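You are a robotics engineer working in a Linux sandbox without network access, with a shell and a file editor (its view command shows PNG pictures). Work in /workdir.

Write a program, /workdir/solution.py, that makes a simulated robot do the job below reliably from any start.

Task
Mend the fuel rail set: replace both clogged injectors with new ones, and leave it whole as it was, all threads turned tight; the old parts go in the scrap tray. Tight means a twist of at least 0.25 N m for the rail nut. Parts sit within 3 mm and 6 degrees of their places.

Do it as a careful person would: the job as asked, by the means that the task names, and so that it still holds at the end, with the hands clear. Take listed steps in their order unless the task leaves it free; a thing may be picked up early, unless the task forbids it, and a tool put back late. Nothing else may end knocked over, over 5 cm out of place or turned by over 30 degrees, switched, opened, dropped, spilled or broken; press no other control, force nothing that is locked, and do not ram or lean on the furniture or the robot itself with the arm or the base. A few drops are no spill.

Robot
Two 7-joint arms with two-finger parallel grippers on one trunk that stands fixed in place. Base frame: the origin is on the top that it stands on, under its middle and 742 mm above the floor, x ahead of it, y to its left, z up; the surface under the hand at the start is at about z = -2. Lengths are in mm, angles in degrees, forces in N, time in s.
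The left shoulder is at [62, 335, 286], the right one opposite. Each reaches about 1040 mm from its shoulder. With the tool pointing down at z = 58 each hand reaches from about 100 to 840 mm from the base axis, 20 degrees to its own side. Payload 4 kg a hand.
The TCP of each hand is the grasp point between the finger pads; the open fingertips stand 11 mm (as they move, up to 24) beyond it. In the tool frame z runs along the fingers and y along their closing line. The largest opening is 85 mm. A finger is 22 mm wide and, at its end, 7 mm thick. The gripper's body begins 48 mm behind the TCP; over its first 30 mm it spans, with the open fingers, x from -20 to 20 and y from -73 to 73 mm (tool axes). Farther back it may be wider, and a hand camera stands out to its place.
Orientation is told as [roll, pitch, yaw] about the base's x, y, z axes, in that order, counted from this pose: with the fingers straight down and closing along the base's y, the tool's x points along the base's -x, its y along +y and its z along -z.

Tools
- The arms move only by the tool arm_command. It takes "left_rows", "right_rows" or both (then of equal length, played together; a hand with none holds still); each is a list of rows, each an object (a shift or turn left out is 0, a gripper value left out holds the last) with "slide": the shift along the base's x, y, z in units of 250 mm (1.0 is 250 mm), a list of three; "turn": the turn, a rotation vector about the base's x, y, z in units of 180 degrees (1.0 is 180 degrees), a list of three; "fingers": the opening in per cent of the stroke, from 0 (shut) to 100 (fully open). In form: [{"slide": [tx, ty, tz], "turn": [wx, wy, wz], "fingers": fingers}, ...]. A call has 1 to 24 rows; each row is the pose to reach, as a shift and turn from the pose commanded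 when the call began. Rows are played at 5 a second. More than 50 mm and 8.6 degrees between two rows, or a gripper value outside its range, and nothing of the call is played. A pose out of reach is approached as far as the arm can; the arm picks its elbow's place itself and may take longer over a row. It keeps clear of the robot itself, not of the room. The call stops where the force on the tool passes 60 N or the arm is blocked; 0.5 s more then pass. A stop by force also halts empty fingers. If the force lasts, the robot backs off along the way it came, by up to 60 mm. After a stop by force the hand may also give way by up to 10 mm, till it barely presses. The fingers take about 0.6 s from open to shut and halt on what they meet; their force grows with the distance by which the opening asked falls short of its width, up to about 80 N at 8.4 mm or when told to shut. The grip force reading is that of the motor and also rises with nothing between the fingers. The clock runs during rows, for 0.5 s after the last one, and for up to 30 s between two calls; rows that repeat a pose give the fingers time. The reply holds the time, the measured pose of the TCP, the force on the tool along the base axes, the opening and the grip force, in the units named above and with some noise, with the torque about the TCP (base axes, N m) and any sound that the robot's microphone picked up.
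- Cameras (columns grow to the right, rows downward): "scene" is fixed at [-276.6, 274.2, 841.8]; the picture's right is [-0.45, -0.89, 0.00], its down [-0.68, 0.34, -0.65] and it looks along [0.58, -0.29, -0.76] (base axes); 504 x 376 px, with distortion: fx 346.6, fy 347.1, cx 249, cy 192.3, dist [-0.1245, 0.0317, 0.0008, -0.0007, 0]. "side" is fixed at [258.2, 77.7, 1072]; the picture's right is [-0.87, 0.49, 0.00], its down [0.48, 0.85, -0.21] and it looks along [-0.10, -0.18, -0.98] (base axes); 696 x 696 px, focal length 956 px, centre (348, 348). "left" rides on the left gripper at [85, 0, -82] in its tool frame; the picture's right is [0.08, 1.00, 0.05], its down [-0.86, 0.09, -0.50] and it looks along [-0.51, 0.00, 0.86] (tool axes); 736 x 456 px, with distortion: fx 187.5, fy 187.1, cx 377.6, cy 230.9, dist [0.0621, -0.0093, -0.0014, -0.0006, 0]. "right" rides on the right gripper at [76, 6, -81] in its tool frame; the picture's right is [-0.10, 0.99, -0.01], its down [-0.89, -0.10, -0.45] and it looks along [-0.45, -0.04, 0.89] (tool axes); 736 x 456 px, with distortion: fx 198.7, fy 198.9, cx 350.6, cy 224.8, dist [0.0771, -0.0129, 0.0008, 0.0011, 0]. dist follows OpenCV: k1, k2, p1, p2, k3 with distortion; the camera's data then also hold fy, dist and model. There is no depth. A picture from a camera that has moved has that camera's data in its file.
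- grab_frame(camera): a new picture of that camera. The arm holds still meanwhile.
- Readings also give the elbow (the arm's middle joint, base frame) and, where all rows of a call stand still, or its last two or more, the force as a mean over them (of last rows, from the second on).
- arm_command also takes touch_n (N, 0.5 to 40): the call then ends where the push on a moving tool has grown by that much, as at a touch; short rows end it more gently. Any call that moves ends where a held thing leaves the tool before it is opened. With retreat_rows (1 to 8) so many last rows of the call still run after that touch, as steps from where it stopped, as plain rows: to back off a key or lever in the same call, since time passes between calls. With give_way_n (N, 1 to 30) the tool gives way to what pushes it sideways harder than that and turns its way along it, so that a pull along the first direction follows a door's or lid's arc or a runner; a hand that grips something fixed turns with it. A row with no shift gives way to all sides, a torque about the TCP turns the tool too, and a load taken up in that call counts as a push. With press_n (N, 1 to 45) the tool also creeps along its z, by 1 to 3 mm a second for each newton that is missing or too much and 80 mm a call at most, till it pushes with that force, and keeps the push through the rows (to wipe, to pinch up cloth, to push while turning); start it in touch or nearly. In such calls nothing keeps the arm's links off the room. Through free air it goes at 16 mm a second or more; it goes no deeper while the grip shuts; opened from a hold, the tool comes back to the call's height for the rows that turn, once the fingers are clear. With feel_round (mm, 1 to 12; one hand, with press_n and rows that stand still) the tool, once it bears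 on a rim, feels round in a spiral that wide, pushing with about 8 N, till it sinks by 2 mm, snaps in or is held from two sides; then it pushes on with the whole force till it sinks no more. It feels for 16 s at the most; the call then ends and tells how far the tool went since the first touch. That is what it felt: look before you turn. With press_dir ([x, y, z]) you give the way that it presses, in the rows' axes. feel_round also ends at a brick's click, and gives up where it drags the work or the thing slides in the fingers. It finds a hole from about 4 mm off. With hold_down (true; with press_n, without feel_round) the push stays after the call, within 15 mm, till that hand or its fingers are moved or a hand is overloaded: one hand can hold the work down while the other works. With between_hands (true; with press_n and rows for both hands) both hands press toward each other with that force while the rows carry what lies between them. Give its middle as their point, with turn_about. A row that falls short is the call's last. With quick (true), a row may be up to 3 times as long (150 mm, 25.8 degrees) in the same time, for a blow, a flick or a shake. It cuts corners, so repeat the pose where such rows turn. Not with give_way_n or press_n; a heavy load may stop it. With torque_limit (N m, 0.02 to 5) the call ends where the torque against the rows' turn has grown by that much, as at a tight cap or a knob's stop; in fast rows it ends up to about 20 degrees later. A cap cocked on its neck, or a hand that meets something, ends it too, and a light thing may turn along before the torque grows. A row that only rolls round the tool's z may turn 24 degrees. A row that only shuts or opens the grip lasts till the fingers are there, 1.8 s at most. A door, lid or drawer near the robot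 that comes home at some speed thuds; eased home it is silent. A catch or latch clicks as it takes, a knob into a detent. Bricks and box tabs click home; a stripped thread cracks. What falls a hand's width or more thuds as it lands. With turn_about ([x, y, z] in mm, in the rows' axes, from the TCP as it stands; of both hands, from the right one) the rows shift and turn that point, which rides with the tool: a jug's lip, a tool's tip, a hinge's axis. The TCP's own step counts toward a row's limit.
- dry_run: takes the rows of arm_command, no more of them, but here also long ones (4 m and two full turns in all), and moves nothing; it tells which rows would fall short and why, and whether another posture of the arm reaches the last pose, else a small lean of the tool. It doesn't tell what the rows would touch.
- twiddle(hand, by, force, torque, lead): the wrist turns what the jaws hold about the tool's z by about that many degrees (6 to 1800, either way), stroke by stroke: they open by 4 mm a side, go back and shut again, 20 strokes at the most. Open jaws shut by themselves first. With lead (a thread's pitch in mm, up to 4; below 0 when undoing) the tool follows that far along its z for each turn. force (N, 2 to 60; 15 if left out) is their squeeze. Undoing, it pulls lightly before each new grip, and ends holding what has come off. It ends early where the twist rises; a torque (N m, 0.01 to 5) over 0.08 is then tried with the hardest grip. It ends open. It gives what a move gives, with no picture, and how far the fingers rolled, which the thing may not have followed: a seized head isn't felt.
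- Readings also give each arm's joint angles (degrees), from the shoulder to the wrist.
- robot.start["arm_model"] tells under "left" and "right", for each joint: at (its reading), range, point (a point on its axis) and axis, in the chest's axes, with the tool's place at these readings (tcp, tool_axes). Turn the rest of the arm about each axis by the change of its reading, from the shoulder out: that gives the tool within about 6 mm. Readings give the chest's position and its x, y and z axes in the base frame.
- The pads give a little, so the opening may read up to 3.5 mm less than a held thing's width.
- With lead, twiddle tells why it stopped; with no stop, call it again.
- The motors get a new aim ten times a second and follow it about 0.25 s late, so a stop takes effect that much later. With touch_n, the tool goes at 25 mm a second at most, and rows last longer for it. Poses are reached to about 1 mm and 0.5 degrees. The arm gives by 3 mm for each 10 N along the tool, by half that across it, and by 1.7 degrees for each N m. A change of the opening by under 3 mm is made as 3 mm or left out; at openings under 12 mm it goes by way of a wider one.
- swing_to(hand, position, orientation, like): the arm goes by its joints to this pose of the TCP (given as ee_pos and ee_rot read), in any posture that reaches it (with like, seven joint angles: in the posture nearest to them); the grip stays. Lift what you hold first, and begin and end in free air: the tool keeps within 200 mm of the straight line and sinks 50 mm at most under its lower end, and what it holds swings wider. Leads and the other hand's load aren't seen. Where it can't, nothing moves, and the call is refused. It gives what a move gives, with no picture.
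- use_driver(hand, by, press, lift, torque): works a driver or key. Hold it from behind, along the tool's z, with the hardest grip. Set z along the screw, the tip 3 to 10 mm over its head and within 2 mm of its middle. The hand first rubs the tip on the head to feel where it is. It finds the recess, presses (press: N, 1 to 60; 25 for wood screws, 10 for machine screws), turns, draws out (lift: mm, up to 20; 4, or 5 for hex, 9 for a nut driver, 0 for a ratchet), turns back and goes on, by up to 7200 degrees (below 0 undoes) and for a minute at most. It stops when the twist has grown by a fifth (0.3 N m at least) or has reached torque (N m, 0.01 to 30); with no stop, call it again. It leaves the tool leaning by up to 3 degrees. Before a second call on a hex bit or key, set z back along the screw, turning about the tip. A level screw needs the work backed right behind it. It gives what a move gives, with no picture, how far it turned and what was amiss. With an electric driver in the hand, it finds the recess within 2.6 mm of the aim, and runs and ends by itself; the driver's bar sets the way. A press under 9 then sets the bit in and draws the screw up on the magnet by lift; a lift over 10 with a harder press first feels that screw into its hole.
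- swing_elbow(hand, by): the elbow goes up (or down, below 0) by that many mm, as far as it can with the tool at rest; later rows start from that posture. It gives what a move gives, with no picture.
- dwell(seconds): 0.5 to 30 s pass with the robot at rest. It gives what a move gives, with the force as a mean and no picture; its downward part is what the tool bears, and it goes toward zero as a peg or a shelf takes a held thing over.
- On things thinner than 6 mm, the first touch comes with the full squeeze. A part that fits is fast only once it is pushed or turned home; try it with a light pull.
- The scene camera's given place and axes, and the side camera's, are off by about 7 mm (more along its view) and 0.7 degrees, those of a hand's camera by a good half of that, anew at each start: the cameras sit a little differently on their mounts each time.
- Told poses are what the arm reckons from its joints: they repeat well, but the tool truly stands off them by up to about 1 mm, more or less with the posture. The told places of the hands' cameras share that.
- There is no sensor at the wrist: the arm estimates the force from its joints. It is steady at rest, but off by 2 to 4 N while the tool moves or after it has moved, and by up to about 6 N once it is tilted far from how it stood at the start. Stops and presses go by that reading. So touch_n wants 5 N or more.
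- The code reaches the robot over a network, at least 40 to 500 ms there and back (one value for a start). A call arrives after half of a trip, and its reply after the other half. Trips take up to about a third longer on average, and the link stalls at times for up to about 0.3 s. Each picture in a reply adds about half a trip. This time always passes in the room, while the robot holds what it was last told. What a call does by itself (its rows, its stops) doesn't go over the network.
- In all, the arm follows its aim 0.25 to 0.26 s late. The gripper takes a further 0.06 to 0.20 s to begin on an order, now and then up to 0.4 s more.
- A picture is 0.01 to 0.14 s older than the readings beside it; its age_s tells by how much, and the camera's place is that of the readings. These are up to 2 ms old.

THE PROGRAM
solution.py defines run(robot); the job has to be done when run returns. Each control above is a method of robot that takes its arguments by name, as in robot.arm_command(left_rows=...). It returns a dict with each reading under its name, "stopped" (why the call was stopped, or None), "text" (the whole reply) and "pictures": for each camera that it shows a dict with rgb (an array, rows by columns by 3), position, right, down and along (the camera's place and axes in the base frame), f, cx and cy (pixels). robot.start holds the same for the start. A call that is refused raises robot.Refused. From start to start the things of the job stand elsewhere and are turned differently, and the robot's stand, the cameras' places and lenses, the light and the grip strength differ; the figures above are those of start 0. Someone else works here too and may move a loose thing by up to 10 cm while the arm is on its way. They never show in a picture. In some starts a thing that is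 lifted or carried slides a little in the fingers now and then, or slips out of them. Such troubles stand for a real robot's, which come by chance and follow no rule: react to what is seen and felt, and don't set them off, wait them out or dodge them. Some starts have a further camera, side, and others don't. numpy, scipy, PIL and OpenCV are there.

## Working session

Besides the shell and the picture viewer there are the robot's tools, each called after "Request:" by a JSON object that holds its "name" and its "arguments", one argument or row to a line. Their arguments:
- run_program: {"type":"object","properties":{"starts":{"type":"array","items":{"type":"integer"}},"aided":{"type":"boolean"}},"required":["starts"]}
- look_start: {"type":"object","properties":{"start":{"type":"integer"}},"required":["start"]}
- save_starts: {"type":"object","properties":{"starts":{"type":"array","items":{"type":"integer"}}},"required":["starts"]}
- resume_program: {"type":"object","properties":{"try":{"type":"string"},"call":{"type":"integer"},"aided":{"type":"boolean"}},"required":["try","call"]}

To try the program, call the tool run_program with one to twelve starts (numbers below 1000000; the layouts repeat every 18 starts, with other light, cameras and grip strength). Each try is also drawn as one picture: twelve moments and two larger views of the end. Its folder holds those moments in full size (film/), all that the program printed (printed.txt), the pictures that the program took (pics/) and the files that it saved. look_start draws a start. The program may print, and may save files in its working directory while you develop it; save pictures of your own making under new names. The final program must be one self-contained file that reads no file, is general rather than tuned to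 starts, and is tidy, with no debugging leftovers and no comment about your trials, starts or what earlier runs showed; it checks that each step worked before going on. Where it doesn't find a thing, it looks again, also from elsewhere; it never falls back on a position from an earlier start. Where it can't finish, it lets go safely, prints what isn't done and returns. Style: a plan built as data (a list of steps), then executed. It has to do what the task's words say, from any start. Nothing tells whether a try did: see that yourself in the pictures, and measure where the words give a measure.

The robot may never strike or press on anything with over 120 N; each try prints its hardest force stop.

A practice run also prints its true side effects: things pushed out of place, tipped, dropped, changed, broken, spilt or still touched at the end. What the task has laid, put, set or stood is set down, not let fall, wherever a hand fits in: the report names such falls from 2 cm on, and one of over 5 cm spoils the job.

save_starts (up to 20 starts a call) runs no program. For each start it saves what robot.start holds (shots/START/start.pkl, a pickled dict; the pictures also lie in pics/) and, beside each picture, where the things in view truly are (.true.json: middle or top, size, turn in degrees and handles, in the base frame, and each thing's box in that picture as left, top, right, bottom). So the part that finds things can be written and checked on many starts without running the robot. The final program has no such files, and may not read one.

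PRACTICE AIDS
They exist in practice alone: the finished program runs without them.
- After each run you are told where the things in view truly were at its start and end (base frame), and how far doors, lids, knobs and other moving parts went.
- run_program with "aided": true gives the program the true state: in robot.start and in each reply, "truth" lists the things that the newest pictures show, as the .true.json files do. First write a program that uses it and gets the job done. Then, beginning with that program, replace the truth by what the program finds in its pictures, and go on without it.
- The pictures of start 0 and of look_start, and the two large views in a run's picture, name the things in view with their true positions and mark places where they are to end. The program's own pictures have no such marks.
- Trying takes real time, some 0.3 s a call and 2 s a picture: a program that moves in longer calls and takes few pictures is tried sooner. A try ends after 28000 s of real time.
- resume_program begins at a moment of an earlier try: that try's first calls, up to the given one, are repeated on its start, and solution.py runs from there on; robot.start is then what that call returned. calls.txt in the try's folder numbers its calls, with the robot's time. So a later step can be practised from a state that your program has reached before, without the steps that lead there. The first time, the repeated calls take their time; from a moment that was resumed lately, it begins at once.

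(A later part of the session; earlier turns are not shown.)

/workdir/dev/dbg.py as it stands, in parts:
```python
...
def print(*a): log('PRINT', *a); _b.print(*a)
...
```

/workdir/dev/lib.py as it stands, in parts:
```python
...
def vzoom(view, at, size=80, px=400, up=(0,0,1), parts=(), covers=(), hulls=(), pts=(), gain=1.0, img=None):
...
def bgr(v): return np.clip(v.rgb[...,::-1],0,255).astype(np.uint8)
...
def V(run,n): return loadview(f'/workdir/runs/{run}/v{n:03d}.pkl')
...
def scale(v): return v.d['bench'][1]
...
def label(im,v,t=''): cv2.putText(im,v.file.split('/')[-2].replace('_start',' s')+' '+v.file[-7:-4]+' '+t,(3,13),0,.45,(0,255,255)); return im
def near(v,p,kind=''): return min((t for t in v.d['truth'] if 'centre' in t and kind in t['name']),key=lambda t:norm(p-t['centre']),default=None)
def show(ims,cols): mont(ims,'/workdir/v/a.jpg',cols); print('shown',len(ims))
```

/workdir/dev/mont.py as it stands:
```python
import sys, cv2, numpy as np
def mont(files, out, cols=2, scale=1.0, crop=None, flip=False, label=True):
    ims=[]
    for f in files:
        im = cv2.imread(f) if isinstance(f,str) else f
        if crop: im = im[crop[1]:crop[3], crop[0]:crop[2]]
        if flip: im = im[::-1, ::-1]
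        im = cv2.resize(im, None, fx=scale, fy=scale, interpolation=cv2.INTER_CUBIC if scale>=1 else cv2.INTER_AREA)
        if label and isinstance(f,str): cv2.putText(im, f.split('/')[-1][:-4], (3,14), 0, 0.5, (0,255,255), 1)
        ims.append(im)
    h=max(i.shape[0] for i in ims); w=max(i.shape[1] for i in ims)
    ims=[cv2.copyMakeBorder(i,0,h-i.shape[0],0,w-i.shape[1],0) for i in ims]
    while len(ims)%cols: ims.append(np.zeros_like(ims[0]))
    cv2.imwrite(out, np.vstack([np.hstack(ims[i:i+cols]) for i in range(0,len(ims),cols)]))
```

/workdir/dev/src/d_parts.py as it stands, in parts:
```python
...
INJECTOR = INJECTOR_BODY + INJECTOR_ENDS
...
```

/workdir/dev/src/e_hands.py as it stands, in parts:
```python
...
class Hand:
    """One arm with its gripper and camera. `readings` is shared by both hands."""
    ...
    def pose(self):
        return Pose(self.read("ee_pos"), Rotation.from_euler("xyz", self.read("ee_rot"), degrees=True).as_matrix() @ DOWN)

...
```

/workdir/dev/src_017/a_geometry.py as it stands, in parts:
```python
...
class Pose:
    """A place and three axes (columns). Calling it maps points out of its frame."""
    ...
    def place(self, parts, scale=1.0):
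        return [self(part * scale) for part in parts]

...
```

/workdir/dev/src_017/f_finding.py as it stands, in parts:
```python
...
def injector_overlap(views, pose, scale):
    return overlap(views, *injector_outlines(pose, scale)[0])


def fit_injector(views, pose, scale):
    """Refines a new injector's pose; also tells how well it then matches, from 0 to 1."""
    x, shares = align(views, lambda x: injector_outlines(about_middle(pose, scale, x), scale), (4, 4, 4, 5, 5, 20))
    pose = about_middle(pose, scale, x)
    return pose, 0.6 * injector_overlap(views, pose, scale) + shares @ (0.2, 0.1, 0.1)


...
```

```bash
cd /workdir/dev; cat src/i_steps.py; cat dbg.py; cat ed.py mk.sh lg.sh
```

```text
# ---------------------------------------------------------------- the steps

PITCH, STROKE, TIGHT = 1.25, 260, 0.45
PUSH_LIMIT = 50.0


def ring_offsets(*radii):
    return [(0, 0, 0)] + [turn(Z * way) @ (radius, 0, 0) for radius in radii for way in (0, 180, 60, 240, 120, 300)]


def find_everything(worker):
    worker.views += worker.survey(SURVEY if len(worker.views) == 2 else WIDER_SURVEY)
    worker.bench = Bench(worker.views)


def choose_stroke(worker, nut):
    """The hand that can best turn a nut on its stud, the heading in the middle of its stroke, and the stroke's span."""
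    options = []
    for hand, (span, middle) in itertools.product(worker.hands, ((STROKE, 0), (170, -45), (170, 0), (170, 45))):
        middle += heading(nut.pose.at - hand.shoulder)
        poses = [nut.top_grasp(middle + span * share, upright(nut.pose.at)).tool for share in np.linspace(-0.5, 0.5, 14)]
        cost = (STROKE - span) / 40 + hand.reach_to(nut.pose.at) / 300
        options.append((cost, hand, poses, nut.top_width + PLAY, middle, span))
    hand, _, _, middle, span = worker.choose(options, [nut, worker.bench.rail], ample=6)
    return hand, middle, span


def look_at_nut(worker, hand, nut, middle, stroke):
    """Finds a nut on its stud from three sides, ends above it where the stroke begins, and returns the views."""
    worker.go(hand, from_above(nut.pose.at + 55 * Z, middle), OPEN)
    views = [worker.look(hand)]
    for angle in (stroke / 2, -stroke):
        hand.roll(angle)
        hand.move(hand.aim)
        views.append(worker.look(hand))
    pose = nut.find(views, 15)
    if pose is None:
        raise Trouble("the nut is not seen on its stud")
    nut.pose = pose
    return views


def grip_nut(worker, hand, nut):
    grasp = nut.top_grasp(heading(hand.aim.axes[:, 0]))
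    hand.set_gap(grasp.width + PLAY)
    worker.close_on(hand, nut, grasp.tool, grasp.width)


def regrip_nut(hand, angle):
    """Lets go of a nut, rolls the hand and grips it again."""
    width = hand.gap
    hand.set_gap(width + PLAY)
    hand.roll(angle)
    hand.set_gap(0)
    if abs(hand.gap - width) > 3.5:
        raise Trouble("the nut is no longer between the fingers")


def unscrew(worker, number):
    bench, nut = worker.bench, worker.bench.nuts[number]
    hand, middle, span = choose_stroke(worker, nut)
    views, covers = look_at_nut(worker, hand, nut, middle, span), [part for each in bench.nuts for part in each.parts()]
    x = align(views, lambda x: rail_outlines(bench.rail.pose.nudged((0, x[0], x[1], 0, 0, x[2])), bench.scale, covers),
              (2, 3, 0.5))[0]
    bench.studs[number] = np.array([*nut.pose.at[:2], bench.spot(0, NUT_HEIGHT).at[2] + x[1]])
    grip_nut(worker, hand, nut)
    grip = nut.top_grasp(0, upright(ORIGIN)).tool.inverse()
    for _ in range(0, 12 * 360, span):
        before = hand.pose @ grip
        if hand.roll(span, span / 360 * PITCH):
            raise Trouble("the nut does not turn")
        nut.pose = hand.pose @ grip
        if nut.pose.at[2] > bench.studs[number][2] + 4 and not hand.is_held_down():
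            break
        regrip_nut(hand, -span)
    else:
        raise Trouble("the nut does not come off")
    hand.feel(-8 * Z)
    nut.pose = hand.pose @ grip
    nut.home = nut.pose.moved((before.at - nut.pose.at) * (0.5, 0.5, 0))
    hand.take(nut)
    pull_off(hand, 25)


def pull_off(hand, distance):
    """Draws the gripped thing straight up off the set."""
    goal, thing = hand.aim.moved(distance * Z), hand.held
    thing.mounted, thing.taker = False, hand
    hand.shift(distance * Z, 2)
    if not hand.is_at(goal, 5):
        hand.leave().mounted = True
        raise Trouble(f"the {thing.name} does not come off")


def put_aside(worker, thing):
    worker.park(worker.holder_of(thing) or worker.pick_up(thing), [thing.taker])


def take_off_nut(worker, number):
    nut = worker.bench.nuts[number]
    if nut.mounted:
        unscrew(worker, number)
    put_aside(worker, nut)


def reach_for(worker, thing, cost_of):
    """Brings a hand above a thing on the set, ready to grip it. Returns the hand and the grasp."""
    options = [(cost_of(hand), hand, [grasp.tool], grasp.width + PLAY, grasp)
               for hand in worker.hands for grasp in thing.grasps(worker.bench.table)]
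    hand, _, gap, grasp = worker.choose(options, [thing])
    worker.go(hand, grasp.tool.backed(35), gap)
    return hand, grasp


def take_off_rail(worker):
    bench, rail = worker.bench, worker.bench.rail
    if rail.mounted:
        bench.fit_to_studs()
        hand, grasp = reach_for(worker, rail, lambda hand: hand.reach_to(bench.tray.at) / 1000)
        worker.close_on(hand, rail, grasp.tool, grasp.width)
        hand.take(rail)
        hand.check_grip()
        rail.home = hand.pose @ hand.grip
        pull_off(hand, 28)
    put_aside(worker, rail)


def tray_places(bench, injector, grip, offsets):
    """Pairs of a cost and a tool pose that lays an injector in the tray; the flatter, the better."""
    places = []
    for tilt, way, roll in itertools.product((62, 52, 40, 25, 0), range(0, 360, 30), range(0, 360, 45)):
        ahead, across = turn(Z * way) @ bench.tray.axes[:, 0], turn(Z * way) @ bench.tray.axes[:, 1]
        tool = from_above(ORIGIN, heading(ahead) + roll).turned(across * -tilt)
        middle, lowest = injector.middle(tool @ grip), np.vstack(injector.parts(tool @ grip))[:, 2].min()
        cost = (middle[2] - lowest) / 6 + tilt / 100 + 0.5 * abs(tool.axes[2, 1])
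        tool = tool.moved(bench.tray.at - middle * (1, 1, 0) + (5 - lowest) * Z)
        places += [(cost + (aside == 0), tool.moved(aside * across)) for aside in offsets]
    return places


def scrap_injector(worker, number):
    bench = worker.bench
    injector = bench.seated[bench.clogged_seats[number]]
    if injector.mounted:
        places = tray_places(bench, injector, injector.top_grasp(0, upright(ORIGIN)).tool.inverse(), (0,))
        costs = {hand: min(cost + strain(hand.side, tool) for cost, tool in places) for hand in worker.hands}
        hand, grasp = reach_for(worker, injector, costs.get)
        if injector_overlap([hand.look()], injector.pose, bench.scale) > 0.3:
            raise Trouble("the injector that was taken for clogged looks good")
        worker.close_on(hand, injector, grasp.tool, grasp.width)
        hand.take(injector)
        pull_off(hand, 30)
    hand = worker.holder_of(injector) or worker.pick_up(injector)
    tool = worker.choose([(cost, hand, [tool, tool.moved(40 * Z), tool.backed(35)], hand.gap + PLAY)
                          for cost, tool in tray_places(bench, injector, hand.grip, (-24, 24, 0))], least=4, ample=12)[1][0]
    worker.go(hand, tool.moved(60 * Z))
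    hand.look()  # DEV
    hand.move(tool.moved(20 * Z))
    if hand.feel(-22 * Z) and not hand.is_at(tool, 12):
        raise Trouble("the injector did not come down in the tray")
    worker.let_go(hand)
    hand.look()  # DEV


def snap_in(worker, hand):
    """Presses the held injector home in its seat and lets go of it."""
    hand.press(PUSH_LIMIT)
    if not hand.snapped:
        raise Trouble("the injector does not snap into its seat")
    injector = hand.leave()
    injector.pose, injector.mounted = injector.home, True
    worker.let_go(hand)


def look_at_seat(worker, injector):
    """Finds a seated injector's pose from straight above, where its connector stands out."""
    middle, options = injector.middle(), []
    for hand, facing, height in itertools.product(worker.hands, range(0, 360, 20), (120, 150, 190)):
        tool = from_above(ORIGIN, facing)
        tool = tool.moved(middle + height * Z - tool(hand.mount.at))
        shift, vector = hand.aim.way_to(tool)
        options.append((height / 60 + norm(shift) / 300 + norm(vector) / 300, hand, [tool], OPEN))
    hand, (tool,), _ = worker.choose(options, least=10, ample=25)
    worker.go(hand, tool, OPEN)
    views = [hand.look()]
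    pose = max((injector.home.turned(Z * yaw) for yaw in range(0, 360, 10)),
               key=lambda pose: injector_overlap(views, pose, injector.scale))
    x = align(views, lambda x: injector.outlines(pose.nudged((x[0], x[1], 0, 0, 0, x[2])))[:1], (3, 3, 15))[0]
    if injector_overlap(views, pose.nudged((x[0], x[1], 0, 0, 0, x[2])), injector.scale) < 0.5:
        raise Trouble("the new injector is not seen in its seat")
    injector.pose = pose.turned(Z * x[2])


def fit_new_injector(worker, number):
    bench = worker.bench
    injector = bench.spares[number]
    injector.home = bench.spot(SEATS[bench.clogged_seats[number]], SEAT_HEIGHT)
    if not injector.mounted:
        hand = worker.fetch(injector)
        hand.snapped = False
        worker.lower_home(hand, 19, 6, ring_offsets(2.2, 4.2), 15)
        snap_in(worker, hand)
    for slack in (2.5, 3.0, 4.0, 5.0):
        look_at_seat(worker, injector)
        off = injector.pose.way_to(injector.home)[1][2]
        if abs(off) < slack:
            return
        hand, grasp = reach_for(worker, injector, lambda hand: norm(hand.aim.at - injector.pose.at) / 300)
        worker.close_on(hand, injector, grasp.tool, grasp.width)
        hand.take(injector)
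        seated = hand.aim
        pull_off(hand, 18)
        worker.lower_home(hand, 19, 6, ring_offsets(2.2, 4.2), 15)
        snap_in(worker, hand)
    raise Trouble("the injector's connector does not point the right way")


def put_back_rail(worker):
    rail = worker.bench.rail
    if not rail.mounted:
        hand = worker.fetch(rail)
        worker.lower_home(hand, 22, 6, ring_offsets(1.6) + [(0, 0, 0.6), (0, 0, -0.6)] + ring_offsets(3.2))
        hand.snapped = False
        hand.press(20)
        if not hand.is_at(hand.tool_for_load(rail.home), 3.5):
            raise Trouble("the rail is not down on its posts")
        rail.mounted = True
        worker.let_go(hand)


def put_back_nut(worker, number):
    nut = worker.bench.nuts[number]
    if not nut.mounted:
        hand = worker.fetch(nut)
        worker.lower_home(hand, 10, 2, ring_offsets(1.6, 3.0))
        nut.mounted = True
        hand.leave()
        hand.roll(-120, -PITCH / 3, torque_limit=0.35)
        worker.let_go(hand)


def tighten_nut(worker, number):
    nut = worker.bench.nuts[number]
    hand, middle, span = choose_stroke(worker, nut)
    look_at_nut(worker, hand, nut, middle, -span)
    grip_nut(worker, hand, nut)
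    for _ in range(0, 9 * 360, span):
        if hand.roll(-span, -span / 360 * PITCH, torque_limit=0.35):
            break
        regrip_nut(hand, span)
    else:
        raise Trouble("the nut does not get tight")
    hand.set_gap(hand.gap + PLAY)
    hand.roll(wrap(middle - heading(hand.aim.axes[:, 0])))
    hand.note(hand.robot.twiddle(hand=hand.name, by=200, force=40, torque=TIGHT, lead=PITCH))
    if "torque asked" not in str(hand.readings["stopped"]):
        raise Trouble("the nut does not get tight")
    worker.let_go(hand)
    look_at_nut(worker, hand, nut, middle, span)
    if nut.pose.at[2] > worker.bench.studs[number][2] + 3:
        raise Trouble("the nut is not down on the rail")


def clear_hands(worker):
    for hand in worker.hands:
        worker.send_to_rest(hand)


PLAN = [("find the set, the tray and the new injectors", find_everything),
        ("take off the first rail nut", take_off_nut, 0),
        ("take off the second rail nut", take_off_nut, 1),
        ("take off the rail", take_off_rail),
        ("scrap the first clogged injector", scrap_injector, 0),
        ("scrap the second clogged injector", scrap_injector, 1),
        ("fit the first new injector", fit_new_injector, 0),
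        ("fit the second new injector", fit_new_injector, 1),
        ("put the rail back", put_back_rail),
        ("put the first rail nut back", put_back_nut, 0),
        ("screw the first rail nut tight", tighten_nut, 0),
        ("put the second rail nut back", put_back_nut, 1),
        ("screw the second rail nut tight", tighten_nut, 1),
        ("bring the hands clear", clear_hands)]
ATTEMPTS = 3


def run(robot):
    worker = Worker(robot)
    for number, (title, step, *arguments) in enumerate(PLAN):
        worker.tried.clear()
        for _ in range(ATTEMPTS):
            try:
                step(worker, *arguments)
                break
            except (Trouble, robot.Refused) as trouble:
                print(f"Trouble in the step '{title}': {trouble}.")
                worker.recover(trouble)
        else:
            print("Not done: " + "; ".join(title for title, *_ in PLAN[number:]) + ".")
            return
    print("The fuel rail set is mended.")

# ---- dev instrumentation
import builtins as _b, pickle as _p, time as _t, sys as _s
np.set_printoptions(precision=2, suppress=True, linewidth=220)
_log = open('log.txt', 'w'); _S = dict(t=0, n=0, calls=0, truth=None)
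def log(*a): _b.print('%6.1f #%d' % (_S['t'], _S['calls']), *a, file=_log, flush=True)
def print(*a): log('PRINT', *a); _b.print(*a)
def _who(k=2):
    f = _s._getframe(k); names = []
    while f and len(names) < 3:
        if not f.f_code.co_name.startswith(('_', '<')) and f.f_code.co_name not in ('command',): names.append(f.f_code.co_name)
        f = f.f_back
    return '<'.join(names)
class _Spy:
    def __init__(s, r): s.r = r; s.start = r.start; s.Refused = r.Refused; _S['truth'] = r.start.get('truth')
    def __getattr__(s, n):
        def _f(**k):
            r = getattr(s.r, n)(**k); _S['calls'] += 1; _S['t'] = r.get('t', _S['t'])
            if n == 'grab_frame': _S['truth'] = r.get('truth'); return r
            if n == 'dry_run':
                if 'every row' not in r['text']: log('   dry', _who(), r['text'][:200].replace('\n', ' | '))
                return r
            for h in ('left', 'right'):
                if h + '_rows' in k or k.get('hand') == h:
                    extra = [l[:110] for l in r['text'].split('\n') if not l.startswith(('left_', 'right_', 'chest', 't:', 'left joints', 'right joints'))]
                    log('  ', h[0].upper(), _who(), np.array(r[h + '_ee_pos']), np.array(r[h + '_ee_rot']), 'g', r[h + '_finger_gap'], 'F', np.round(r[h + '_contact_force']).astype(int), 'q', np.round(r[h + '_joint angles']).astype(int), *extra)
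            return r
        return _f
_view = Hand.view
def _pp(P): return P and (P.at, P.axes)
def _saving_view(self, picture):
    v = _view(self, picture); _S['n'] += 1; w = _S.get('w')
    d = dict(picture); d['rgb'] = cv2.imencode('.png', np.asarray(picture['rgb']))[1]
    _p.dump(dict(pic=d, hand=self.name, gap=self.gap, mount=_pp(self.mount), corr=_pp(self.correction), who=_who(), tag=_S.get('tag'), truth=_S['truth'], call=_S['calls'],
                 held={h.name: (h.held.name, _pp(h.grip)) for h in (w.hands if w else []) if h.held}, bench=w and w.bench and (_pp(w.bench.frame), w.bench.scale, [(t.name, _pp(t.pose)) for t in w.bench.things]),
                 readings={k: x for k, x in self.readings.items() if k.startswith(('left_', 'right_'))}), open('v%03d.pkl' % _S['n'], 'wb'))
    log('   view', _S['n'], self.name, _who())
    return v
Hand.view = _saving_view
def _cmp(thing, pose):
    if pose is None: return 'NONE'
    kind = thing.name.split()[-1]
    c = pose(np.array({'nut': (0, 0, 7.5), 'rail': (0, 0, 23), 'injector': (0, -5, 32)}[kind]) * thing.scale)
    T = [t for t in _S['truth'] or [] if t['name'].endswith(kind)]
    out = '%s yaw %.1f tilt %.1f' % (c.round(1), heading(pose.axes[:, 0]), angle_between(pose.axes[:, 2], Z))
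    if T: t = min(T, key=lambda t: norm(c - t['centre'])); out += ' | err %s yaw %s tilt %s' % ((c - t['centre']).round(1), t['yaw'], t['tilt'])
    return out
def _watch(cls, name, to_world=False):
    f = getattr(cls, name)
    def _g(self, *a, **k):
        t = _t.process_time(); r = f(self, *a, **k)
        log('SEE', self.name, name, _cmp(self, _S['w'].holder_of(self).pose @ r if to_world else r), *(('grip', r.at.round(1), 'chg', *[x.round(1) for x in a[1].way_to(r)]) if to_world else ()), 'cpu %.1f' % (_t.process_time() - t)); return r
    setattr(cls, name, _g)
for _c in Thing.__subclasses__(): _watch(_c, 'find'); _watch(_c, 'refit'); _watch(_c, 'fit_in_hand', True)
def _step(title, f):
    def _g(w, *a):
        _S['w'] = w; _S['tag'] = title; log('STEP', title); return f(w, *a)
    return _g
_las = look_at_seat
def look_at_seat(w, inj):
    _las(w, inj); log('SEE seat', _cmp(inj, inj.pose), 'home yaw %.1f' % heading(inj.home.axes[:, 0]))
_run = run
def run(robot):
    PLAN[:] = [(t, _step(t, f), *a) for t, f, *a in PLAN]
    try: _run(_Spy(robot))
    except Exception:
        import traceback; log('CRASH', traceback.format_exc()); _b.print('CRASH', traceback.format_exc()[-400:])
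def sub(f,a,b):
    p=f if f.startswith('/') or '.py' in f and '_' not in f[:2] else 'src/'+f; s=open(p).read(); assert s.count(a)>=1,(f,a); open(p,'w').write(s.replace(a,b,1))
def cut(f,a,b,new):
    """replace from the start of a up to (not including) b"""
    p='src/'+f; s=open(p).read(); i=s.index(a); j=s.index(b,i+1) if b else len(s); open(p,'w').write(s[:i]+new+s[j:])
#!/bin/bash
# mk.sh [experiment.py] : builds solution.py with instrumentation
cd /workdir/dev; (for f in src/[a-z]*.py; do cat $f; echo; echo; done; cat dbg.py $@) > ../solution.py; python3 -c "compile(open('/workdir/solution.py').read(),'s','exec')"; date
#!/bin/bash
# lg.sh run from to : compact log lines between call numbers
awk -v a=$2 -v b=$3 '{n=substr($2,2)+0} n>=a && n<=b' /workdir/runs/$1/log.txt | sed 's/  */ /g; s/\[ /[/g; s/ \]/]/g; s/cpu.*//; s/stopped: //; s/^ *[0-9.]* //' | ( [ -z "$Q" ] && sed 's/ q \[[^]]*\]//' || cat ) | cut -c1-${W:-170}
```

```bash
cd /workdir; ls runs | tail -20; cat dev/lib.py; for s in 1 12 17 14; do d=$(ls -d runs/018*_$s runs/018*start$s 2>/dev/null); echo $d; done
```

```text
016_start7
016_start9
017_start0
017_start11
017_start13
017_start2
017_start3
017_start7
018_start1
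018_start10
018_start12
018_start14
018_start15
018_start16
018_start17
018_start4
018_start5
018_start6
018_start8
018_start9
import glob as _g
for _f in sorted(_g.glob('/workdir/dev/src/[a-y]*.py')): exec(compile(open(_f).read(),_f,'exec'))
np.set_printoptions(precision=2,suppress=True,linewidth=200)
from mont import mont
def vzoom(view, at, size=80, px=400, up=(0,0,1), parts=(), covers=(), hulls=(), pts=(), gain=1.0, img=None):
    at=np.asarray(at,float); eye=view.camera.at; v=at-eye; D=norm(v); v=v/D
    r=unit(np.cross(v,up)); d=np.cross(v,r); g=(np.arange(px)-px/2+.5)/px*size
    uv=view.project(at+g[None,:,None]*r+g[:,None,None]*d).astype(np.float32)
    src=np.clip(view.rgb[...,::-1]*gain,0,255).astype(np.uint8) if img is None else img
    im=cv2.remap(src,uv[...,0],uv[...,1],cv2.INTER_CUBIC)
    def pp(P):
        c=(np.asarray(P,float)-eye)@np.array([r,d,v]).T; return c[:,:2]/np.maximum(c[:,2:],1)*D/size*px+px/2-.5
    if len(parts):
        w,n=outline(view,parts,covers)
        for p in pp(w@np.vstack(parts)): cv2.circle(im,tuple((p*16).astype(int)),12,(0,0,255),-1,cv2.LINE_AA,4)
    for h in hulls: cv2.polylines(im,[cv2.convexHull((pp(h)*16).astype(np.int32))],True,(0,255,255),1,cv2.LINE_AA,4)
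    if len(pts):
        for p in pp(pts): cv2.circle(im,tuple((p*16).astype(int)),24,(255,0,255),-1,cv2.LINE_AA,4)
    return im
def fixed(p): return View(p,camera_of(p))
import pickle
def loadview(f, corr=None):
    d=pickle.load(open(f,'rb')); p=dict(d['pic']); p['rgb']=cv2.imdecode(p['rgb'],1)
    v=View(p,camera_of(p)@(corr or Pose(*d['corr']))); v.mount=Pose(*d['mount']); v.tool=camera_of(p)@v.mount.inverse(); v=v.without([v.tool(x) for x in gripper_parts(d['gap'])])
    v.d=d; v.pic=p; v.tag=d['tag']; v.hand=d['hand']; v.gap=d['gap']; v.file=f
    return v
def views(run): return [loadview(f) for f in sorted(_g.glob(f'/workdir/runs/{run}/v*.pkl'))]
def rtruth(run): return pickle.load(open(f'/workdir/runs/{run}/truth.pkl','rb'))
def vortho(v,z=0,x=(-150,750),y=(-800,800),mm=3,img=None):
    P=np.stack(np.broadcast_arrays(np.arange(x[1],x[0],-mm)[:,None],np.arange(y[1],y[0],-mm)[None],z),-1).astype(float); uv=v.project(P).astype(np.float32)
    src=np.clip(v.rgb[...,::-1]*v.clear[...,None],0,255).astype(np.uint8) if img is None else img
    return cv2.remap(src,uv[...,0],uv[...,1],cv2.INTER_LINEAR)
def bgr(v): return np.clip(v.rgb[...,::-1],0,255).astype(np.uint8)
SURV=['015_start2']+['016_start%d'%i for i in (0,3,7,9,13,16)]

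def armparts(v):
    out=[]
    for n in ('left','right'):
        h=Hand.__new__(Hand); h.name=n; h.side=1 if n=='left' else -1; h.readings=v.d['readings']; h.held=None
        out+=h.parts() if n!=v.hand else h.arm_parts()
    return out
def survey(r,tags=('start','rest','inner','front')): return [v.without(armparts(v)+STAND_PARTS) for v in views(r) if v.tag in tags]
def tfix(r):
    T=rtruth(r); N=sorted([np.array(t['centre']) for t in T if t['name']=='rail nut'],key=lambda p:-p[1]); s=norm((N[1]-N[0])[:2])/316
    rail=[t for t in T if t['name']=='fuel rail'][0]
    return upright([*((N[0]+N[1])/2)[:2],rail['centre'][2]-123*s],heading(N[1]-N[0])),s
def seatedparts(F,s): return [p for x in SEATS for p in (F@upright(np.array([x,0,SEAT_HEIGHT])*s)).place(INJECTOR_BODY,s)]
def flat(v,P,a,b,ra,rb,s,k=8,step=5,gain=1.3):
    A=np.arange(ra[0]*k,ra[1]*k)/k; B=np.arange(rb[1]*k,rb[0]*k,-1)/k
    uv=v.project(P(s*(A[None,:,None]*np.array(a)+B[:,None,None]*np.array(b)))).astype(np.float32)
    im=cv2.remap(np.clip(v.rgb[...,::-1]*gain,0,255).astype(np.uint8),uv[...,0],uv[...,1],cv2.INTER_CUBIC); g=im.copy()
    for i,x in enumerate(A):
        if x%step==0: cv2.line(g,(i,0),(i,len(B)),(0,255,255),1)
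    for i,x in enumerate(B):
        if x%step==0: cv2.line(g,(0,i),(len(A),i),(0,255,255),1)
    im=cv2.addWeighted(im,.85,g,.15,0)
    for i,x in enumerate(A):
        if x%(2*step)==0: cv2.putText(im,str(int(x)),(i+1,10),0,.35,(0,0,255))
    for i,x in enumerate(B):
        if x%(2*step)==0: cv2.putText(im,str(int(x)),(1,i-1),0,.35,(0,0,255))
    return im
def V(run,n): return loadview(f'/workdir/runs/{run}/v{n:03d}.pkl')
def meta(run): return [(int(f[-7:-4]),pickle.load(open(f,'rb'))) for f in sorted(_g.glob(f'/workdir/runs/{run}/v*.pkl'))]
def runs(p): return [f.split('/')[-1] for f in sorted(_g.glob(f'/workdir/runs/{p}_start*'))]
def sel(p,who='',tag=''): return [V(r,n) for r in runs(p) for n,d in meta(r) if who in d['who'] and tag in (d['tag'] or '')]
def held(v): return v.tool@Pose(*v.d['held'][v.hand][1])
def scale(v): return v.d['bench'][1]
def frame(v): return Pose(*v.d['bench'][0])
def label(im,v,t=''): cv2.putText(im,v.file.split('/')[-2].replace('_start',' s')+' '+v.file[-7:-4]+' '+t,(3,13),0,.45,(0,255,255)); return im
def near(v,p,kind=''): return min((t for t in v.d['truth'] if 'centre' in t and kind in t['name']),key=lambda t:norm(p-t['centre']),default=None)
def show(ims,cols): mont(ims,'/workdir/v/a.jpg',cols); print('shown',len(ims))
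runs/018_start1
runs/018_start12
runs/018_start17
runs/018_start14
```

```bash
cd /workdir/dev; for s in 12 17 1 14; do echo == $s; grep -n "PRINT" ../runs/018_start$s/log.txt | cut -c1-200; done
```

```text
== 12
99: 259.4 #103 PRINT Trouble in the step 'take off the first rail nut': the left arm cannot reach its place.
186: 457.7 #188 PRINT Trouble in the step 'take off the second rail nut': the right arm cannot reach its place.
259: 622.1 #261 PRINT Trouble in the step 'fit the first new injector': the left arm cannot reach its place.
301: 715.8 #304 PRINT Trouble in the step 'fit the first new injector': the left arm cannot reach its place.
521:1107.4 #527 PRINT Trouble in the step 'put the rail back': the rail slipped out of the right hand.
533:1123.4 #537 PRINT Trouble in the step 'put the rail back': the rail is not where it was.
543:1137.0 #545 PRINT Trouble in the step 'put the rail back': the rail is not where it was.
546:1141.0 #547 PRINT Not done: put the rail back; put the first rail nut back; screw the first rail nut tight; put the second rail nut back; screw the second rail nut tight; bring the hands clear.
== 17
88: 217.7 #92 PRINT Trouble in the step 'take off the first rail nut': the left arm cannot reach its place.
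93: 227.7 #96 PRINT Trouble in the step 'take off the first rail nut': the left arm cannot reach its place.
164: 383.4 #164 PRINT Trouble in the step 'take off the second rail nut': the left arm cannot reach its place.
213: 492.3 #213 PRINT Trouble in the step 'scrap the first clogged injector': the left arm cannot reach its place.
487:1020.2 #497 PRINT Trouble in the step 'put the rail back': the rail is no longer where it was.
498:1033.7 #506 PRINT Trouble in the step 'put the rail back': the rail is not where it was.
508:1045.9 #514 PRINT Trouble in the step 'put the rail back': the rail is not where it was.
511:1049.6 #516 PRINT Not done: put the rail back; put the first rail nut back; screw the first rail nut tight; put the second rail nut back; screw the second rail nut tight; bring the hands clear.
== 1
106: 244.0 #109 PRINT Trouble in the step 'take off the first rail nut': the right arm cannot reach its place.
191: 426.7 #191 PRINT Trouble in the step 'take off the second rail nut': the right arm cannot reach its place.
268: 591.8 #269 PRINT Trouble in the step 'fit the first new injector': the left arm cannot reach its place.
454: 985.6 #462 PRINT Trouble in the step 'put the rail back': the right arm cannot reach its place.
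465: 999.8 #471 PRINT Trouble in the step 'put the rail back': there is no pose with room enough.
475:1013.1 #479 PRINT Trouble in the step 'put the rail back': there is no pose with room enough.
478:1017.1 #481 PRINT Not done: put the rail back; put the first rail nut back; screw the first rail nut tight; put the second rail nut back; screw the second rail nut tight; bring the hands clear.
== 14
96: 200.6 #100 PRINT Trouble in the step 'take off the first rail nut': the left arm cannot reach its place.
186: 367.1 #188 PRINT Trouble in the step 'take off the second rail nut': the right arm cannot reach its place.
283: 545.7 #287 PRINT Trouble in the step 'fit the first new injector': the injector is not seen in the hand.
297: 568.2 #301 PRINT Trouble in the step 'fit the first new injector': the injector is not seen in the hand.
311: 590.7 #315 PRINT Trouble in the step 'fit the first new injector': the injector is not seen in the hand.
315: 595.3 #318 PRINT Not done: fit the first new injector; fit the second new injector; put the rail back; put the first rail nut back; screw the first rail nut tight; put the second rail nut back; s
```

```bash
cd /workdir/dev; W=210 ./lg.sh 018_start12 508 537; echo; W=210 ./lg.sh 018_start17 484 506 | grep -v "follow<"; echo; W=210 ./lg.sh 018_start1 452 471
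```

```text
#508 view 50 left look<look_at_seat<look_at_seat
#508 SEE seat [265.9 -49. 66.6] yaw -100.5 tilt 0.0 | err [-0.1 0. -1.4] yaw -103.0 tilt 0 home yaw -97.6
#508 STEP put the rail back
#510 L follow<travel<travel [369.7 539.4 380.7] [0. -0.1 -120.] g 85.2 F [2 2 1]
#512 R follow<travel<travel [418.8 -351. 87.7] [0.1 0. 120.] g 30.8 F [0 -2 1]
#513 R set_gap<travel<travel [418.8 -351. 87.7] [0.1 0. 120.] g 85.2 F [0 -2 1]
#514 view 51 right look<look<close_views
#516 R follow<travel<travel [419.9 -349.8 87.9] [-0.1 0. -149.8] g 85.2 F [0 -1 0]
#517 view 52 right look<look<close_views
#517 SEE rail refit [417.7 -351.3 16.1] yaw -158.8 tilt 1.3 | err [-1.3 -0.3 -0.9] yaw -158.0 tilt 0 
#517 SEE rail find [417.7 -351.3 16.1] yaw -158.8 tilt 1.3 | err [-1.3 -0.3 -0.9] yaw -158.0 tilt 0 
#518 R set_gap<travel<travel [419.8 -349.8 87.8] [-0.1 0. -149.9] g 32.8 F [0 0 0]
#520 R follow<travel<travel [415.8 -352. 73.5] [0.3 1.3 -158.8] g 32.8 F [1 -2 2]
#521 view 53 right look<look<pick_up
#521 SEE rail refit [417.8 -351.2 15.8] yaw -158.7 tilt 1.3 | err [-1.2 -0.2 -1.2] yaw -158.0 tilt 0 
#522 R follow<move<settle [416.7 -351. 52.2] [0.3 1.3 -158.8] g 32.8 F [1 -2 3]
#523 R follow<move<settle [417.9 -351.6 53.5] [-0.1 1.1 -158.8] g 32.8 F [0 -2 1]
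#524 R follow<move<settle [416.4 -350.9 53.1] [0.3 1.4 -158.8] g 32.8 F [0 -1 2]
#525 R shift<feel<close_on [417.5 -351.3 33.] [0.3 1.4 -158.8] g 32.8 F [1 -2 0]
#526 R set_gap<close_on<pick_up [417.4 -351.3 32.9] [0.3 1.4 -158.8] g 20.7 F [1 -3 1]
#527 R follow<move<pick_up [417.6 -351.1 65.] [0.3 1.4 -158.7] g 0.0 F [-1 -2 4] stopped in row 5 (right hand): the held thing left the tool; the commanded pose is now the measured one
#527 PRINT Trouble in the step 'put the rail back': the rail slipped out of the right hand.
#528 R set_gap<recover<run [417.6 -351.4 63.8] [0.3 1.4 -158.7] g 6.0 F [0 -1 2]
#529 R shift<recover<run [417.5 -351.1 89.1] [0.3 1.4 -158.7] g 6.0 F [1 -2 -1]
#529 STEP put the rail back
#530 R follow<move<travel [417. -351.2 104.6] [0.3 1.4 -158.7] g 6.0 F [2 -1 0]
#532 R follow<travel<travel [418.2 -351.1 92.] [0. -0.2 179.9] g 6.0 F [0 -2 2]
#533 R set_gap<travel<travel [418.3 -351.1 92.1] [0. -0.2 179.9] g 84.8 F [0 -2 2]
#534 view 54 right look<look<close_views
#536 R follow<travel<travel [417.5 -350.7 91.8] [-0.1 0. -90.] g 84.8 F [1 -1 2]
#537 view 55 right look<look<close_views
#537 SEE rail refit NONE 
#537 SEE rail find NONE 
#537 PRINT Trouble in the step 'put the rail back': the rail is not where it was.

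#489 R set_gap<travel<travel [472.1 -323.8 85.4] [0. 0.2 119.9] g 85.2 F [-1 -1 1]
#490 view 55 right look<look<close_views
#493 view 56 right look<look<close_views
#493 SEE rail refit [469.7 -324.6 8.9] yaw -130.0 tilt 3.9 | err [-1.3 0.4 -8.1] yaw -129.0 tilt 0 
#493 SEE rail find [469.7 -324.6 8.9] yaw -130.0 tilt 3.9 | err [-1.3 0.4 -8.1] yaw -129.0 tilt 0 
#494 R set_gap<travel<travel [471.8 -323.4 85.2] [0.1 -0.1 -149.8] g 32.8 F [-2 0 0]
#497 view 57 right look<look<pick_up
#497 SEE rail refit NONE 
#497 PRINT Trouble in the step 'put the rail back': the rail is no longer where it was.
#498 R set_gap<recover<run [467. -327.7 66.] [0.2 3.8 -130.2] g 38.8 F [-1 -1 0]
#499 R shift<recover<run [465.8 -328.3 90.8] [0.2 3.8 -130.2] g 38.8 F [0 0 -1]
#499 STEP put the rail back
#502 R set_gap<travel<travel [469.9 -324.7 83.1] [0.2 -0.1 -120.1] g 85.2 F [-1 -2 0]
#503 view 58 right look<look<close_views
#506 view 59 right look<look<close_views
#506 SEE rail refit NONE 
#506 SEE rail find NONE 
#506 PRINT Trouble in the step 'put the rail back': the rail is not where it was.

#452 L set_gap<let_go<snap_in [218. 48.9 109.1] [-0.2 1.7 113.4] g 23.9 F [0 0 0]
#453 L follow<move<let_go [217. 50. 144.] [-0.2 1.7 113.4] g 23.9 F [0 0 0]
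#455 L follow<travel<travel [135.4 76. 103.3] [0. -0.1 160.3] g 23.9 F [0 0 0]
#456 L set_gap<travel<travel [135.5 76. 103.4] [0. -0.1 160.3] g 85.1 F [0 0 0]
#457 view 52 left look<look_at_seat<look_at_seat
#457 SEE seat [213.2 48.8 62.1] yaw -81.2 tilt 0.0 | err [0.2 -0.2 -0.9] yaw -84.0 tilt 0 home yaw -83.6
#457 STEP put the rail back
#459 L follow<travel<travel [370.1 540.3 379.7] [0. 0.1 -120.] g 85.1 F [1 0 0]
#461 R follow<travel<travel [369.8 -375.2 82.5] [0.1 0.1 119.9] g 30.4 F [-2 1 1]
#462 R raise_elbow<travel<travel [369.8 -375.1 82.2] [0.1 0.1 119.9] g 30.4 F [-1 2 0] right hand out of reach, approached as far as the arm can: row 1
#462 PRINT Trouble in the step 'put the rail back': the right arm cannot reach its place.
#463 R set_gap<recover<run [369.9 -375.1 82.] [0.1 0.1 119.9] g 36.5 F [-1 2 0]
#464 R shift<recover<run [370.5 -374.2 106.8] [0. 0.2 119.9] g 36.5 F [-2 1 -2]
#464 STEP put the rail back
#466 R follow<travel<travel [369.9 -375.7 82.1] [0.1 -0.4 90.1] g 36.5 F [1 3 2]
#467 R set_gap<travel<travel [369.9 -375.6 82.2] [0.1 -0.4 90.1] g 85.1 F [1 3 2]
#468 view 53 right look<look<close_views
#470 R follow<travel<travel [370.6 -374.4 82.1] [-0.1 0.1 179.9] g 85.1 F [-1 1 0]
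#471 view 54 right look<look<close_views
#471 SEE rail refit [369.9 -373.8 9.7] yaw -173.9 tilt 2.3 | err [-1.1 1.2 -2.3] yaw -173.0 tilt 0 
#471 SEE rail find [369.9 -373.8 9.7] yaw -173.9 tilt 2.3 | err [-1.1 1.2 -2.3] yaw -173.0 tilt 0 
#471 PRINT Trouble in the step 'put the rail back': there is no pose with room enough.
```

```bash
cd /workdir/dev; W=210 ./lg.sh 018_start14 262 301 | grep -v "dry"
```

```text
#262 view 25 left look<look<close_views
#264 L follow<travel<travel [92.7 187.1 195.] [-10.8 -22.6 116.5] g 85.1 F [0 0 0]
#265 L follow<travel<travel [91.9 178.7 157.1] [-21.6 12.4 -152.2] g 85.1 F [1 -2 2]
#266 view 26 left look<look<close_views
#266 SEE injector find [92.2 239.5 5.8] yaw 29.5 tilt 89.7 | err [0.2 -0.5 -0.2] yaw 29.0 tilt 90 
#268 L follow<travel<travel [370.5 540.3 380.2] [-0.4 -0.2 -120.3] g 85.1 F [0 0 2]
#270 R follow<travel<travel [195.8 178.4 151.3] [-1.5 -12.1 121.1] g 25.8 F [0 -1 -2]
#271 R follow<travel<travel [112.4 215. 60.] [0.1 -13. 120.3] g 25.8 F [0 2 -2]
#272 R set_gap<travel<travel [112.4 215.1 59.8] [0.1 -13. 120.3] g 30.0 F [0 2 -2]
#273 view 27 right look<look<pick_up
#273 SEE injector refit [91.8 239.2 6.4] yaw 32.1 tilt 91.1 | err [-0.2 -0.8 0.4] yaw 29.0 tilt 90 
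#274 R follow<move<settle [109.2 216.5 40.8] [0.1 -13.1 118.9] g 30.0 F [0 1 -2]
#275 R follow<move<settle [108.8 218.2 41.4] [-0.1 -12.8 118.5] g 30.0 F [2 1 -2]
#276 R shift<feel<close_on [107.3 221.7 21.3] [-0.1 -12.8 118.5] g 30.0 F [1 1 -2]
#277 R set_gap<close_on<pick_up [107.4 221.6 21.3] [-0.1 -12.8 118.5] g 20.1 F [1 1 -1]
#278 R follow<move<pick_up [107.2 222.2 51.3] [-0.1 -12.8 118.5] g 20.1 F [0 2 -3]
#279 R follow<move<travel [115.1 207.4 124.5] [-0.1 -12.7 118.5] g 20.1 F [0 1 -3]
#281 R follow<travel<travel [293.6 -5.1 302.4] [82.4 -59.2 45.2] g 20.1 F [2 0 -7]
#282 L set_gap<travel<travel [370.5 540.1 380.2] [-0.4 -0.2 -120.3] g 36.5 F [1 -1 2]
#284 L follow<travel<travel [340.2 113.1 387.] [3.6 30.7 82.4] g 36.5 F [0 1 0]
#285 L follow<travel<travel [301.4 60. 381.1] [-6.9 34.6 58.] g 36.5 F [0 0 1]
#286 view 28 left look<look_between<hand_over
#287 view 29 right look<look_between<hand_over
#287 SEE injector refit NONE 
#287 PRINT Trouble in the step 'fit the first new injector': the injector is not seen in the hand.
#288 L set_gap<recover<run [301.4 60. 381.] [-6.8 34.6 58.1] g 42.6 F [0 0 0]
#289 L shift<recover<run [306.7 73.2 402.2] [-6.9 34.5 58.1] g 42.6 F [0 -1 -2]
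#290 R shift<recover<run [293.5 -5. 327.] [82.3 -59.2 45.3] g 20.1 F [2 0 -8]
#290 STEP fit the first new injector
#292 L follow<travel<travel [391.8 486.4 376.3] [4. -1.3 -140.4] g 42.6 F [0 -2 -1]
#293 L follow<travel<travel [370.1 540.2 379.2] [0.1 -0.3 -120.] g 42.6 F [2 0 1]
#295 R follow<travel<travel [292.8 -6. 301.9] [81.9 -59.3 45.5] g 20.1 F [1 0 -7]
#296 L set_gap<travel<travel [370.1 540.1 379.2] [0.1 -0.3 -120.] g 36.5 F [2 0 1]
#298 L follow<travel<travel [340.8 113.3 387.3] [3.3 30.8 81.8] g 36.5 F [1 -1 -1]
#299 L follow<travel<travel [301.5 59.7 381.2] [-6.6 34.4 58.2] g 36.5 F [0 1 2]
#300 view 30 left look<look_between<hand_over
#301 view 31 right look<look_between<hand_over
#301 SEE injector refit NONE 
#301 PRINT Trouble in the step 'fit the first new injector': the injector is not seen in the hand.
```

```bash
cd /workdir/dev; cat > t1.py <<'E'
from lib import *
ims=[]
for n in (28,29):
    v=V('018_start14',n); 
    r=v.d['readings']; h=Hand.__new__(Hand); h.name='right'; h.readings=r
    P=h.pose@Pose(*v.d['held']['right'][1]); s=scale(v)
    ims.append(label(vzoom(v,P(39*s*Z),120,400,parts=P.place(INJECTOR,s)),v)); print(near(v,P.at,'injector'))
    print(fit_injector([V('018_start14',28),V('018_start14',29)],P,s)[1], injector_overlap([v],P,s))
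for n in (53,54,55):
    v=V('018_start12',n); ims.append(label(cv2.resize(bgr(v),None,fx=.877,fy=.877)[:400,123:523],v)); print(near(v,np.array([417,-351,20]),'rail'))
v=V('018_start17',55); ims.append(label(cv2.resize(bgr(v),None,fx=.877,fy=.877)[:400,123:523],v));print(near(v,np.array([417,-351,20]),'fuel rail'))
show(ims,3)
E
python3 t1.py; grep -h "SEE rail fit_in_hand" ../runs/018_start*/log.txt | cut -c1-220
```

```text
{'name': 'port injector', 'centre': [285.0, 16.0, 319.0], 'size': [21.0, 31.0, 66.0], 'yaw': -35.0, 'tilt': 34, 'foot_top_z': [282.0, 356.0]}
0.7303906590028608 0.8403536141445658
{'name': 'port injector', 'centre': [285.0, 16.0, 319.0], 'size': [21.0, 31.0, 66.0], 'yaw': -35.0, 'tilt': 34, 'foot_top_z': [282.0, 356.0]}
0.7303906590028608 0.41023417172593235
{'name': 'fuel rail', 'centre': [419.0, -351.0, 17.0], 'size': [319.0, 21.0, 43.0], 'yaw': -158.0, 'tilt': 0, 'foot_top_z': [-5.0, 38.0]}
{'name': 'fuel rail', 'centre': [414.0, -341.0, 17.0], 'size': [319.0, 21.0, 43.0], 'yaw': -159.0, 'tilt': 0, 'foot_top_z': [-5.0, 38.0]}
{'name': 'fuel rail', 'centre': [414.0, -341.0, 17.0], 'size': [319.0, 21.0, 43.0], 'yaw': -159.0, 'tilt': 0, 'foot_top_z': [-5.0, 38.0]}
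{'name': 'fuel rail', 'centre': [471.0, -325.0, 17.0], 'size': [320.0, 21.0, 44.0], 'yaw': -129.0, 'tilt': 0, 'foot_top_z': [-5.0, 38.0]}
shown 6
 456.6 #207 SEE rail fit_in_hand [214.1  83.3 104.1] yaw -83.6 tilt 0.6 | err [ 0.1  0.3 -2.9] yaw -84.0 tilt 0 grip [-0.3  0.2 40. ] chg [0.2 0.  1.2] [-0.   0.6 -0. ] cpu 0.0
 470.7 #213 SEE rail fit_in_hand [ 369.8 -375.3   25.6] yaw -173.7 tilt 2.1 | err [-0.2 -0.3 -4.4] yaw -174.0 tilt 1 grip [ 0.5  0.2 42. ] chg [1.1 0.  3.2] [-0.   2.7 -0. ] cpu 0.0
 486.0 #203 SEE rail fit_in_hand [284.2  52.8 107.3] yaw -97.6 tilt 2.8 | err [-0.8  1.8 -3.7] yaw -97.0 tilt 0 grip [ 2.9  0.  41.9] chg [2.9 0.  2.2] [0.  2.8 0. ] cpu 0.0
 498.7 #208 SEE rail fit_in_hand [ 418.8 -350.5   28.2] yaw -157.9 tilt 0.9 | err [-0.2  0.5 -2.8] yaw -158.0 tilt 3 grip [ 2.2  0.  46.7] chg [2.2 0.  7. ] [0.  3.4 0. ] cpu 0.0
 393.8 #205 SEE rail fit_in_hand [251.7 -80.6 116.5] yaw -55.2 tilt 3.0 | err [-0.3 -0.6 -4.5] yaw -55.0 tilt 0 grip [ 2.3  0.2 43.1] chg [2.1 0.  3. ] [0. 3. 0.] cpu 0.0
 405.6 #211 SEE rail fit_in_hand [ 620.2 -225.9   34.7] yaw -85.0 tilt 0.6 | err [-0.8 -0.9 -4.3] yaw -85.0 tilt 3 grip [ 2.6  0.2 42.9] chg [2.4 0.  2.8] [0.  2.9 0. ] cpu 0.0
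 452.3 #197 SEE rail fit_in_hand [297.3 -49.9 120.3] yaw -81.1 tilt 1.4 | err [-0.7  0.1 -3.7] yaw -81.0 tilt 0 grip [ 0.9  0.2 42.6] chg [0.8 0.  2.7] [-0.   1.4 -0. ] cpu 0.0
 462.1 #202 SEE rail fit_in_hand [ 169.3 -100.4   37.2] yaw -95.9 tilt 0.3 | err [-0.7 -0.4 -3.8] yaw -96.0 tilt 2 grip [ 0.9  0.2 42.7] chg [0.7 0.  2.8] [-0.   1.5 -0. ] cpu 0.0
 350.3 #174 SEE rail fit_in_hand [266.3  87.6 123.7] yaw -99.1 tilt 0.1 | err [-0.7 -0.4 -2.3] yaw -99.0 tilt 0 grip [ 0.8  0.1 42.5] chg [0.5 0.  2.1] [-0.  -0.1  0. ] cpu 0.0
 362.8 #180 SEE rail fit_in_hand [ 344.4 -399.5   35. ] yaw 170.9 tilt 0.6 | err [-0.6 -0.5 -3. ] yaw 171.0 tilt 1 grip [ 0.4  0.1 45.5] chg [0.1 0.  5.1] [0.  0.2 0. ] cpu 0.0
 766.3 #452 SEE rail fit_in_hand [266.7  87.8 151.1] yaw -99.2 tilt 0.1 | err [-0.3 -2.2 -2.9] yaw -99.0 tilt 1 grip [ 0.1 -0.  44.7] chg [0.4 0.  4.4] [-0.  0.  0.] cpu 0.0
 432.4 #186 SEE rail fit_in_hand [205.9 -71.4 108.9] yaw -84.0 tilt 0.1 | err [-1.1 -0.4 -2.1] yaw -84.0 tilt 0 grip [ 0.2 -0.8 40.4] chg [-0.1  0.   1.9] [0.  0.1 0. ] cpu 0.0
 446.1 #192 SEE rail fit_in_hand [ 471.1 -324.3   30.8] yaw -128.8 tilt 3.7 | err [ 0.1  0.7 -5.2] yaw -129.0 tilt 0 grip [ 2.8 -0.8 43.7] chg [2.5 0.  5.1] [-0.   3.7 -0. ] cpu 0.0
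 352.5 #180 SEE rail fit_in_hand [284.   91.7 109.1] yaw -89.7 tilt 0.0 | err [ 0.  -1.3 -0.9] yaw -90.0 tilt 0 grip [-1.8  0.1 39.2] chg [-1.5  0.   0.3] [-0.  0.  0.] cpu 0.0
 366.2 #186 SEE rail fit_in_hand [ 447.4 -324.9   29.4] yaw -164.7 tilt 0.8 | err [ 0.4  0.1 -0.6] yaw -165.0 tilt 0 grip [ 0.2  0.1 43.8] chg [0.4 0.  5. ] [ 0.  -0.6 -0. ] cpu 0.0
 389.3 #195 SEE rail fit_in_hand [305.6 -94.9 104.5] yaw -89.9 tilt 0.0 | err [-1.4  0.1 -4.5] yaw -90.0 tilt 0 grip [ 0.7 -0.1 40.9] chg [0.4 0.  2. ] [-0. -0. -0.] cpu 0.0
 397.8 #200 SEE rail fit_in_hand [169.  -50.5  30. ] yaw -105.2 tilt 0.7 | err [-1.  -0.5 -5. ] yaw -105.0 tilt 0 grip [ 0.7 -0.1 41.6] chg [0.4 0.  2.7] [0.  0.8 0. ] cpu 0.0
 902.5 #515 SEE rail fit_in_hand [305.1 -95.1 131.3] yaw -89.8 tilt 1.4 | err [-0.9 -2.1 -4.7] yaw -90.0 tilt 1 grip [-0.5 -0.6 43.6] chg [-0.8  0.   4.8] [-0.  -1.7  0. ] cpu 0.0
 403.0 #188 SEE rail fit_in_hand [235.1 112.2 102. ] yaw -95.1 tilt 1.6 | err [ 0.1  0.2 -6. ] yaw -95.0 tilt 0 grip [-0.8 -0.4 42.8] chg [-0.3  0.   4. ] [-0.  -1.6  0. ] cpu 0.0
 417.8 #194 SEE rail fit_in_hand [ 370.5 -350.1   31.8] yaw 175.0 tilt 3.9 | err [ 0.5 -0.1 -4.2] yaw 175.0 tilt 2 grip [ 1.2 -0.4 41.2] chg [1.8 0.  2.4] [0.  2.2 0. ] cpu 0.0
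```

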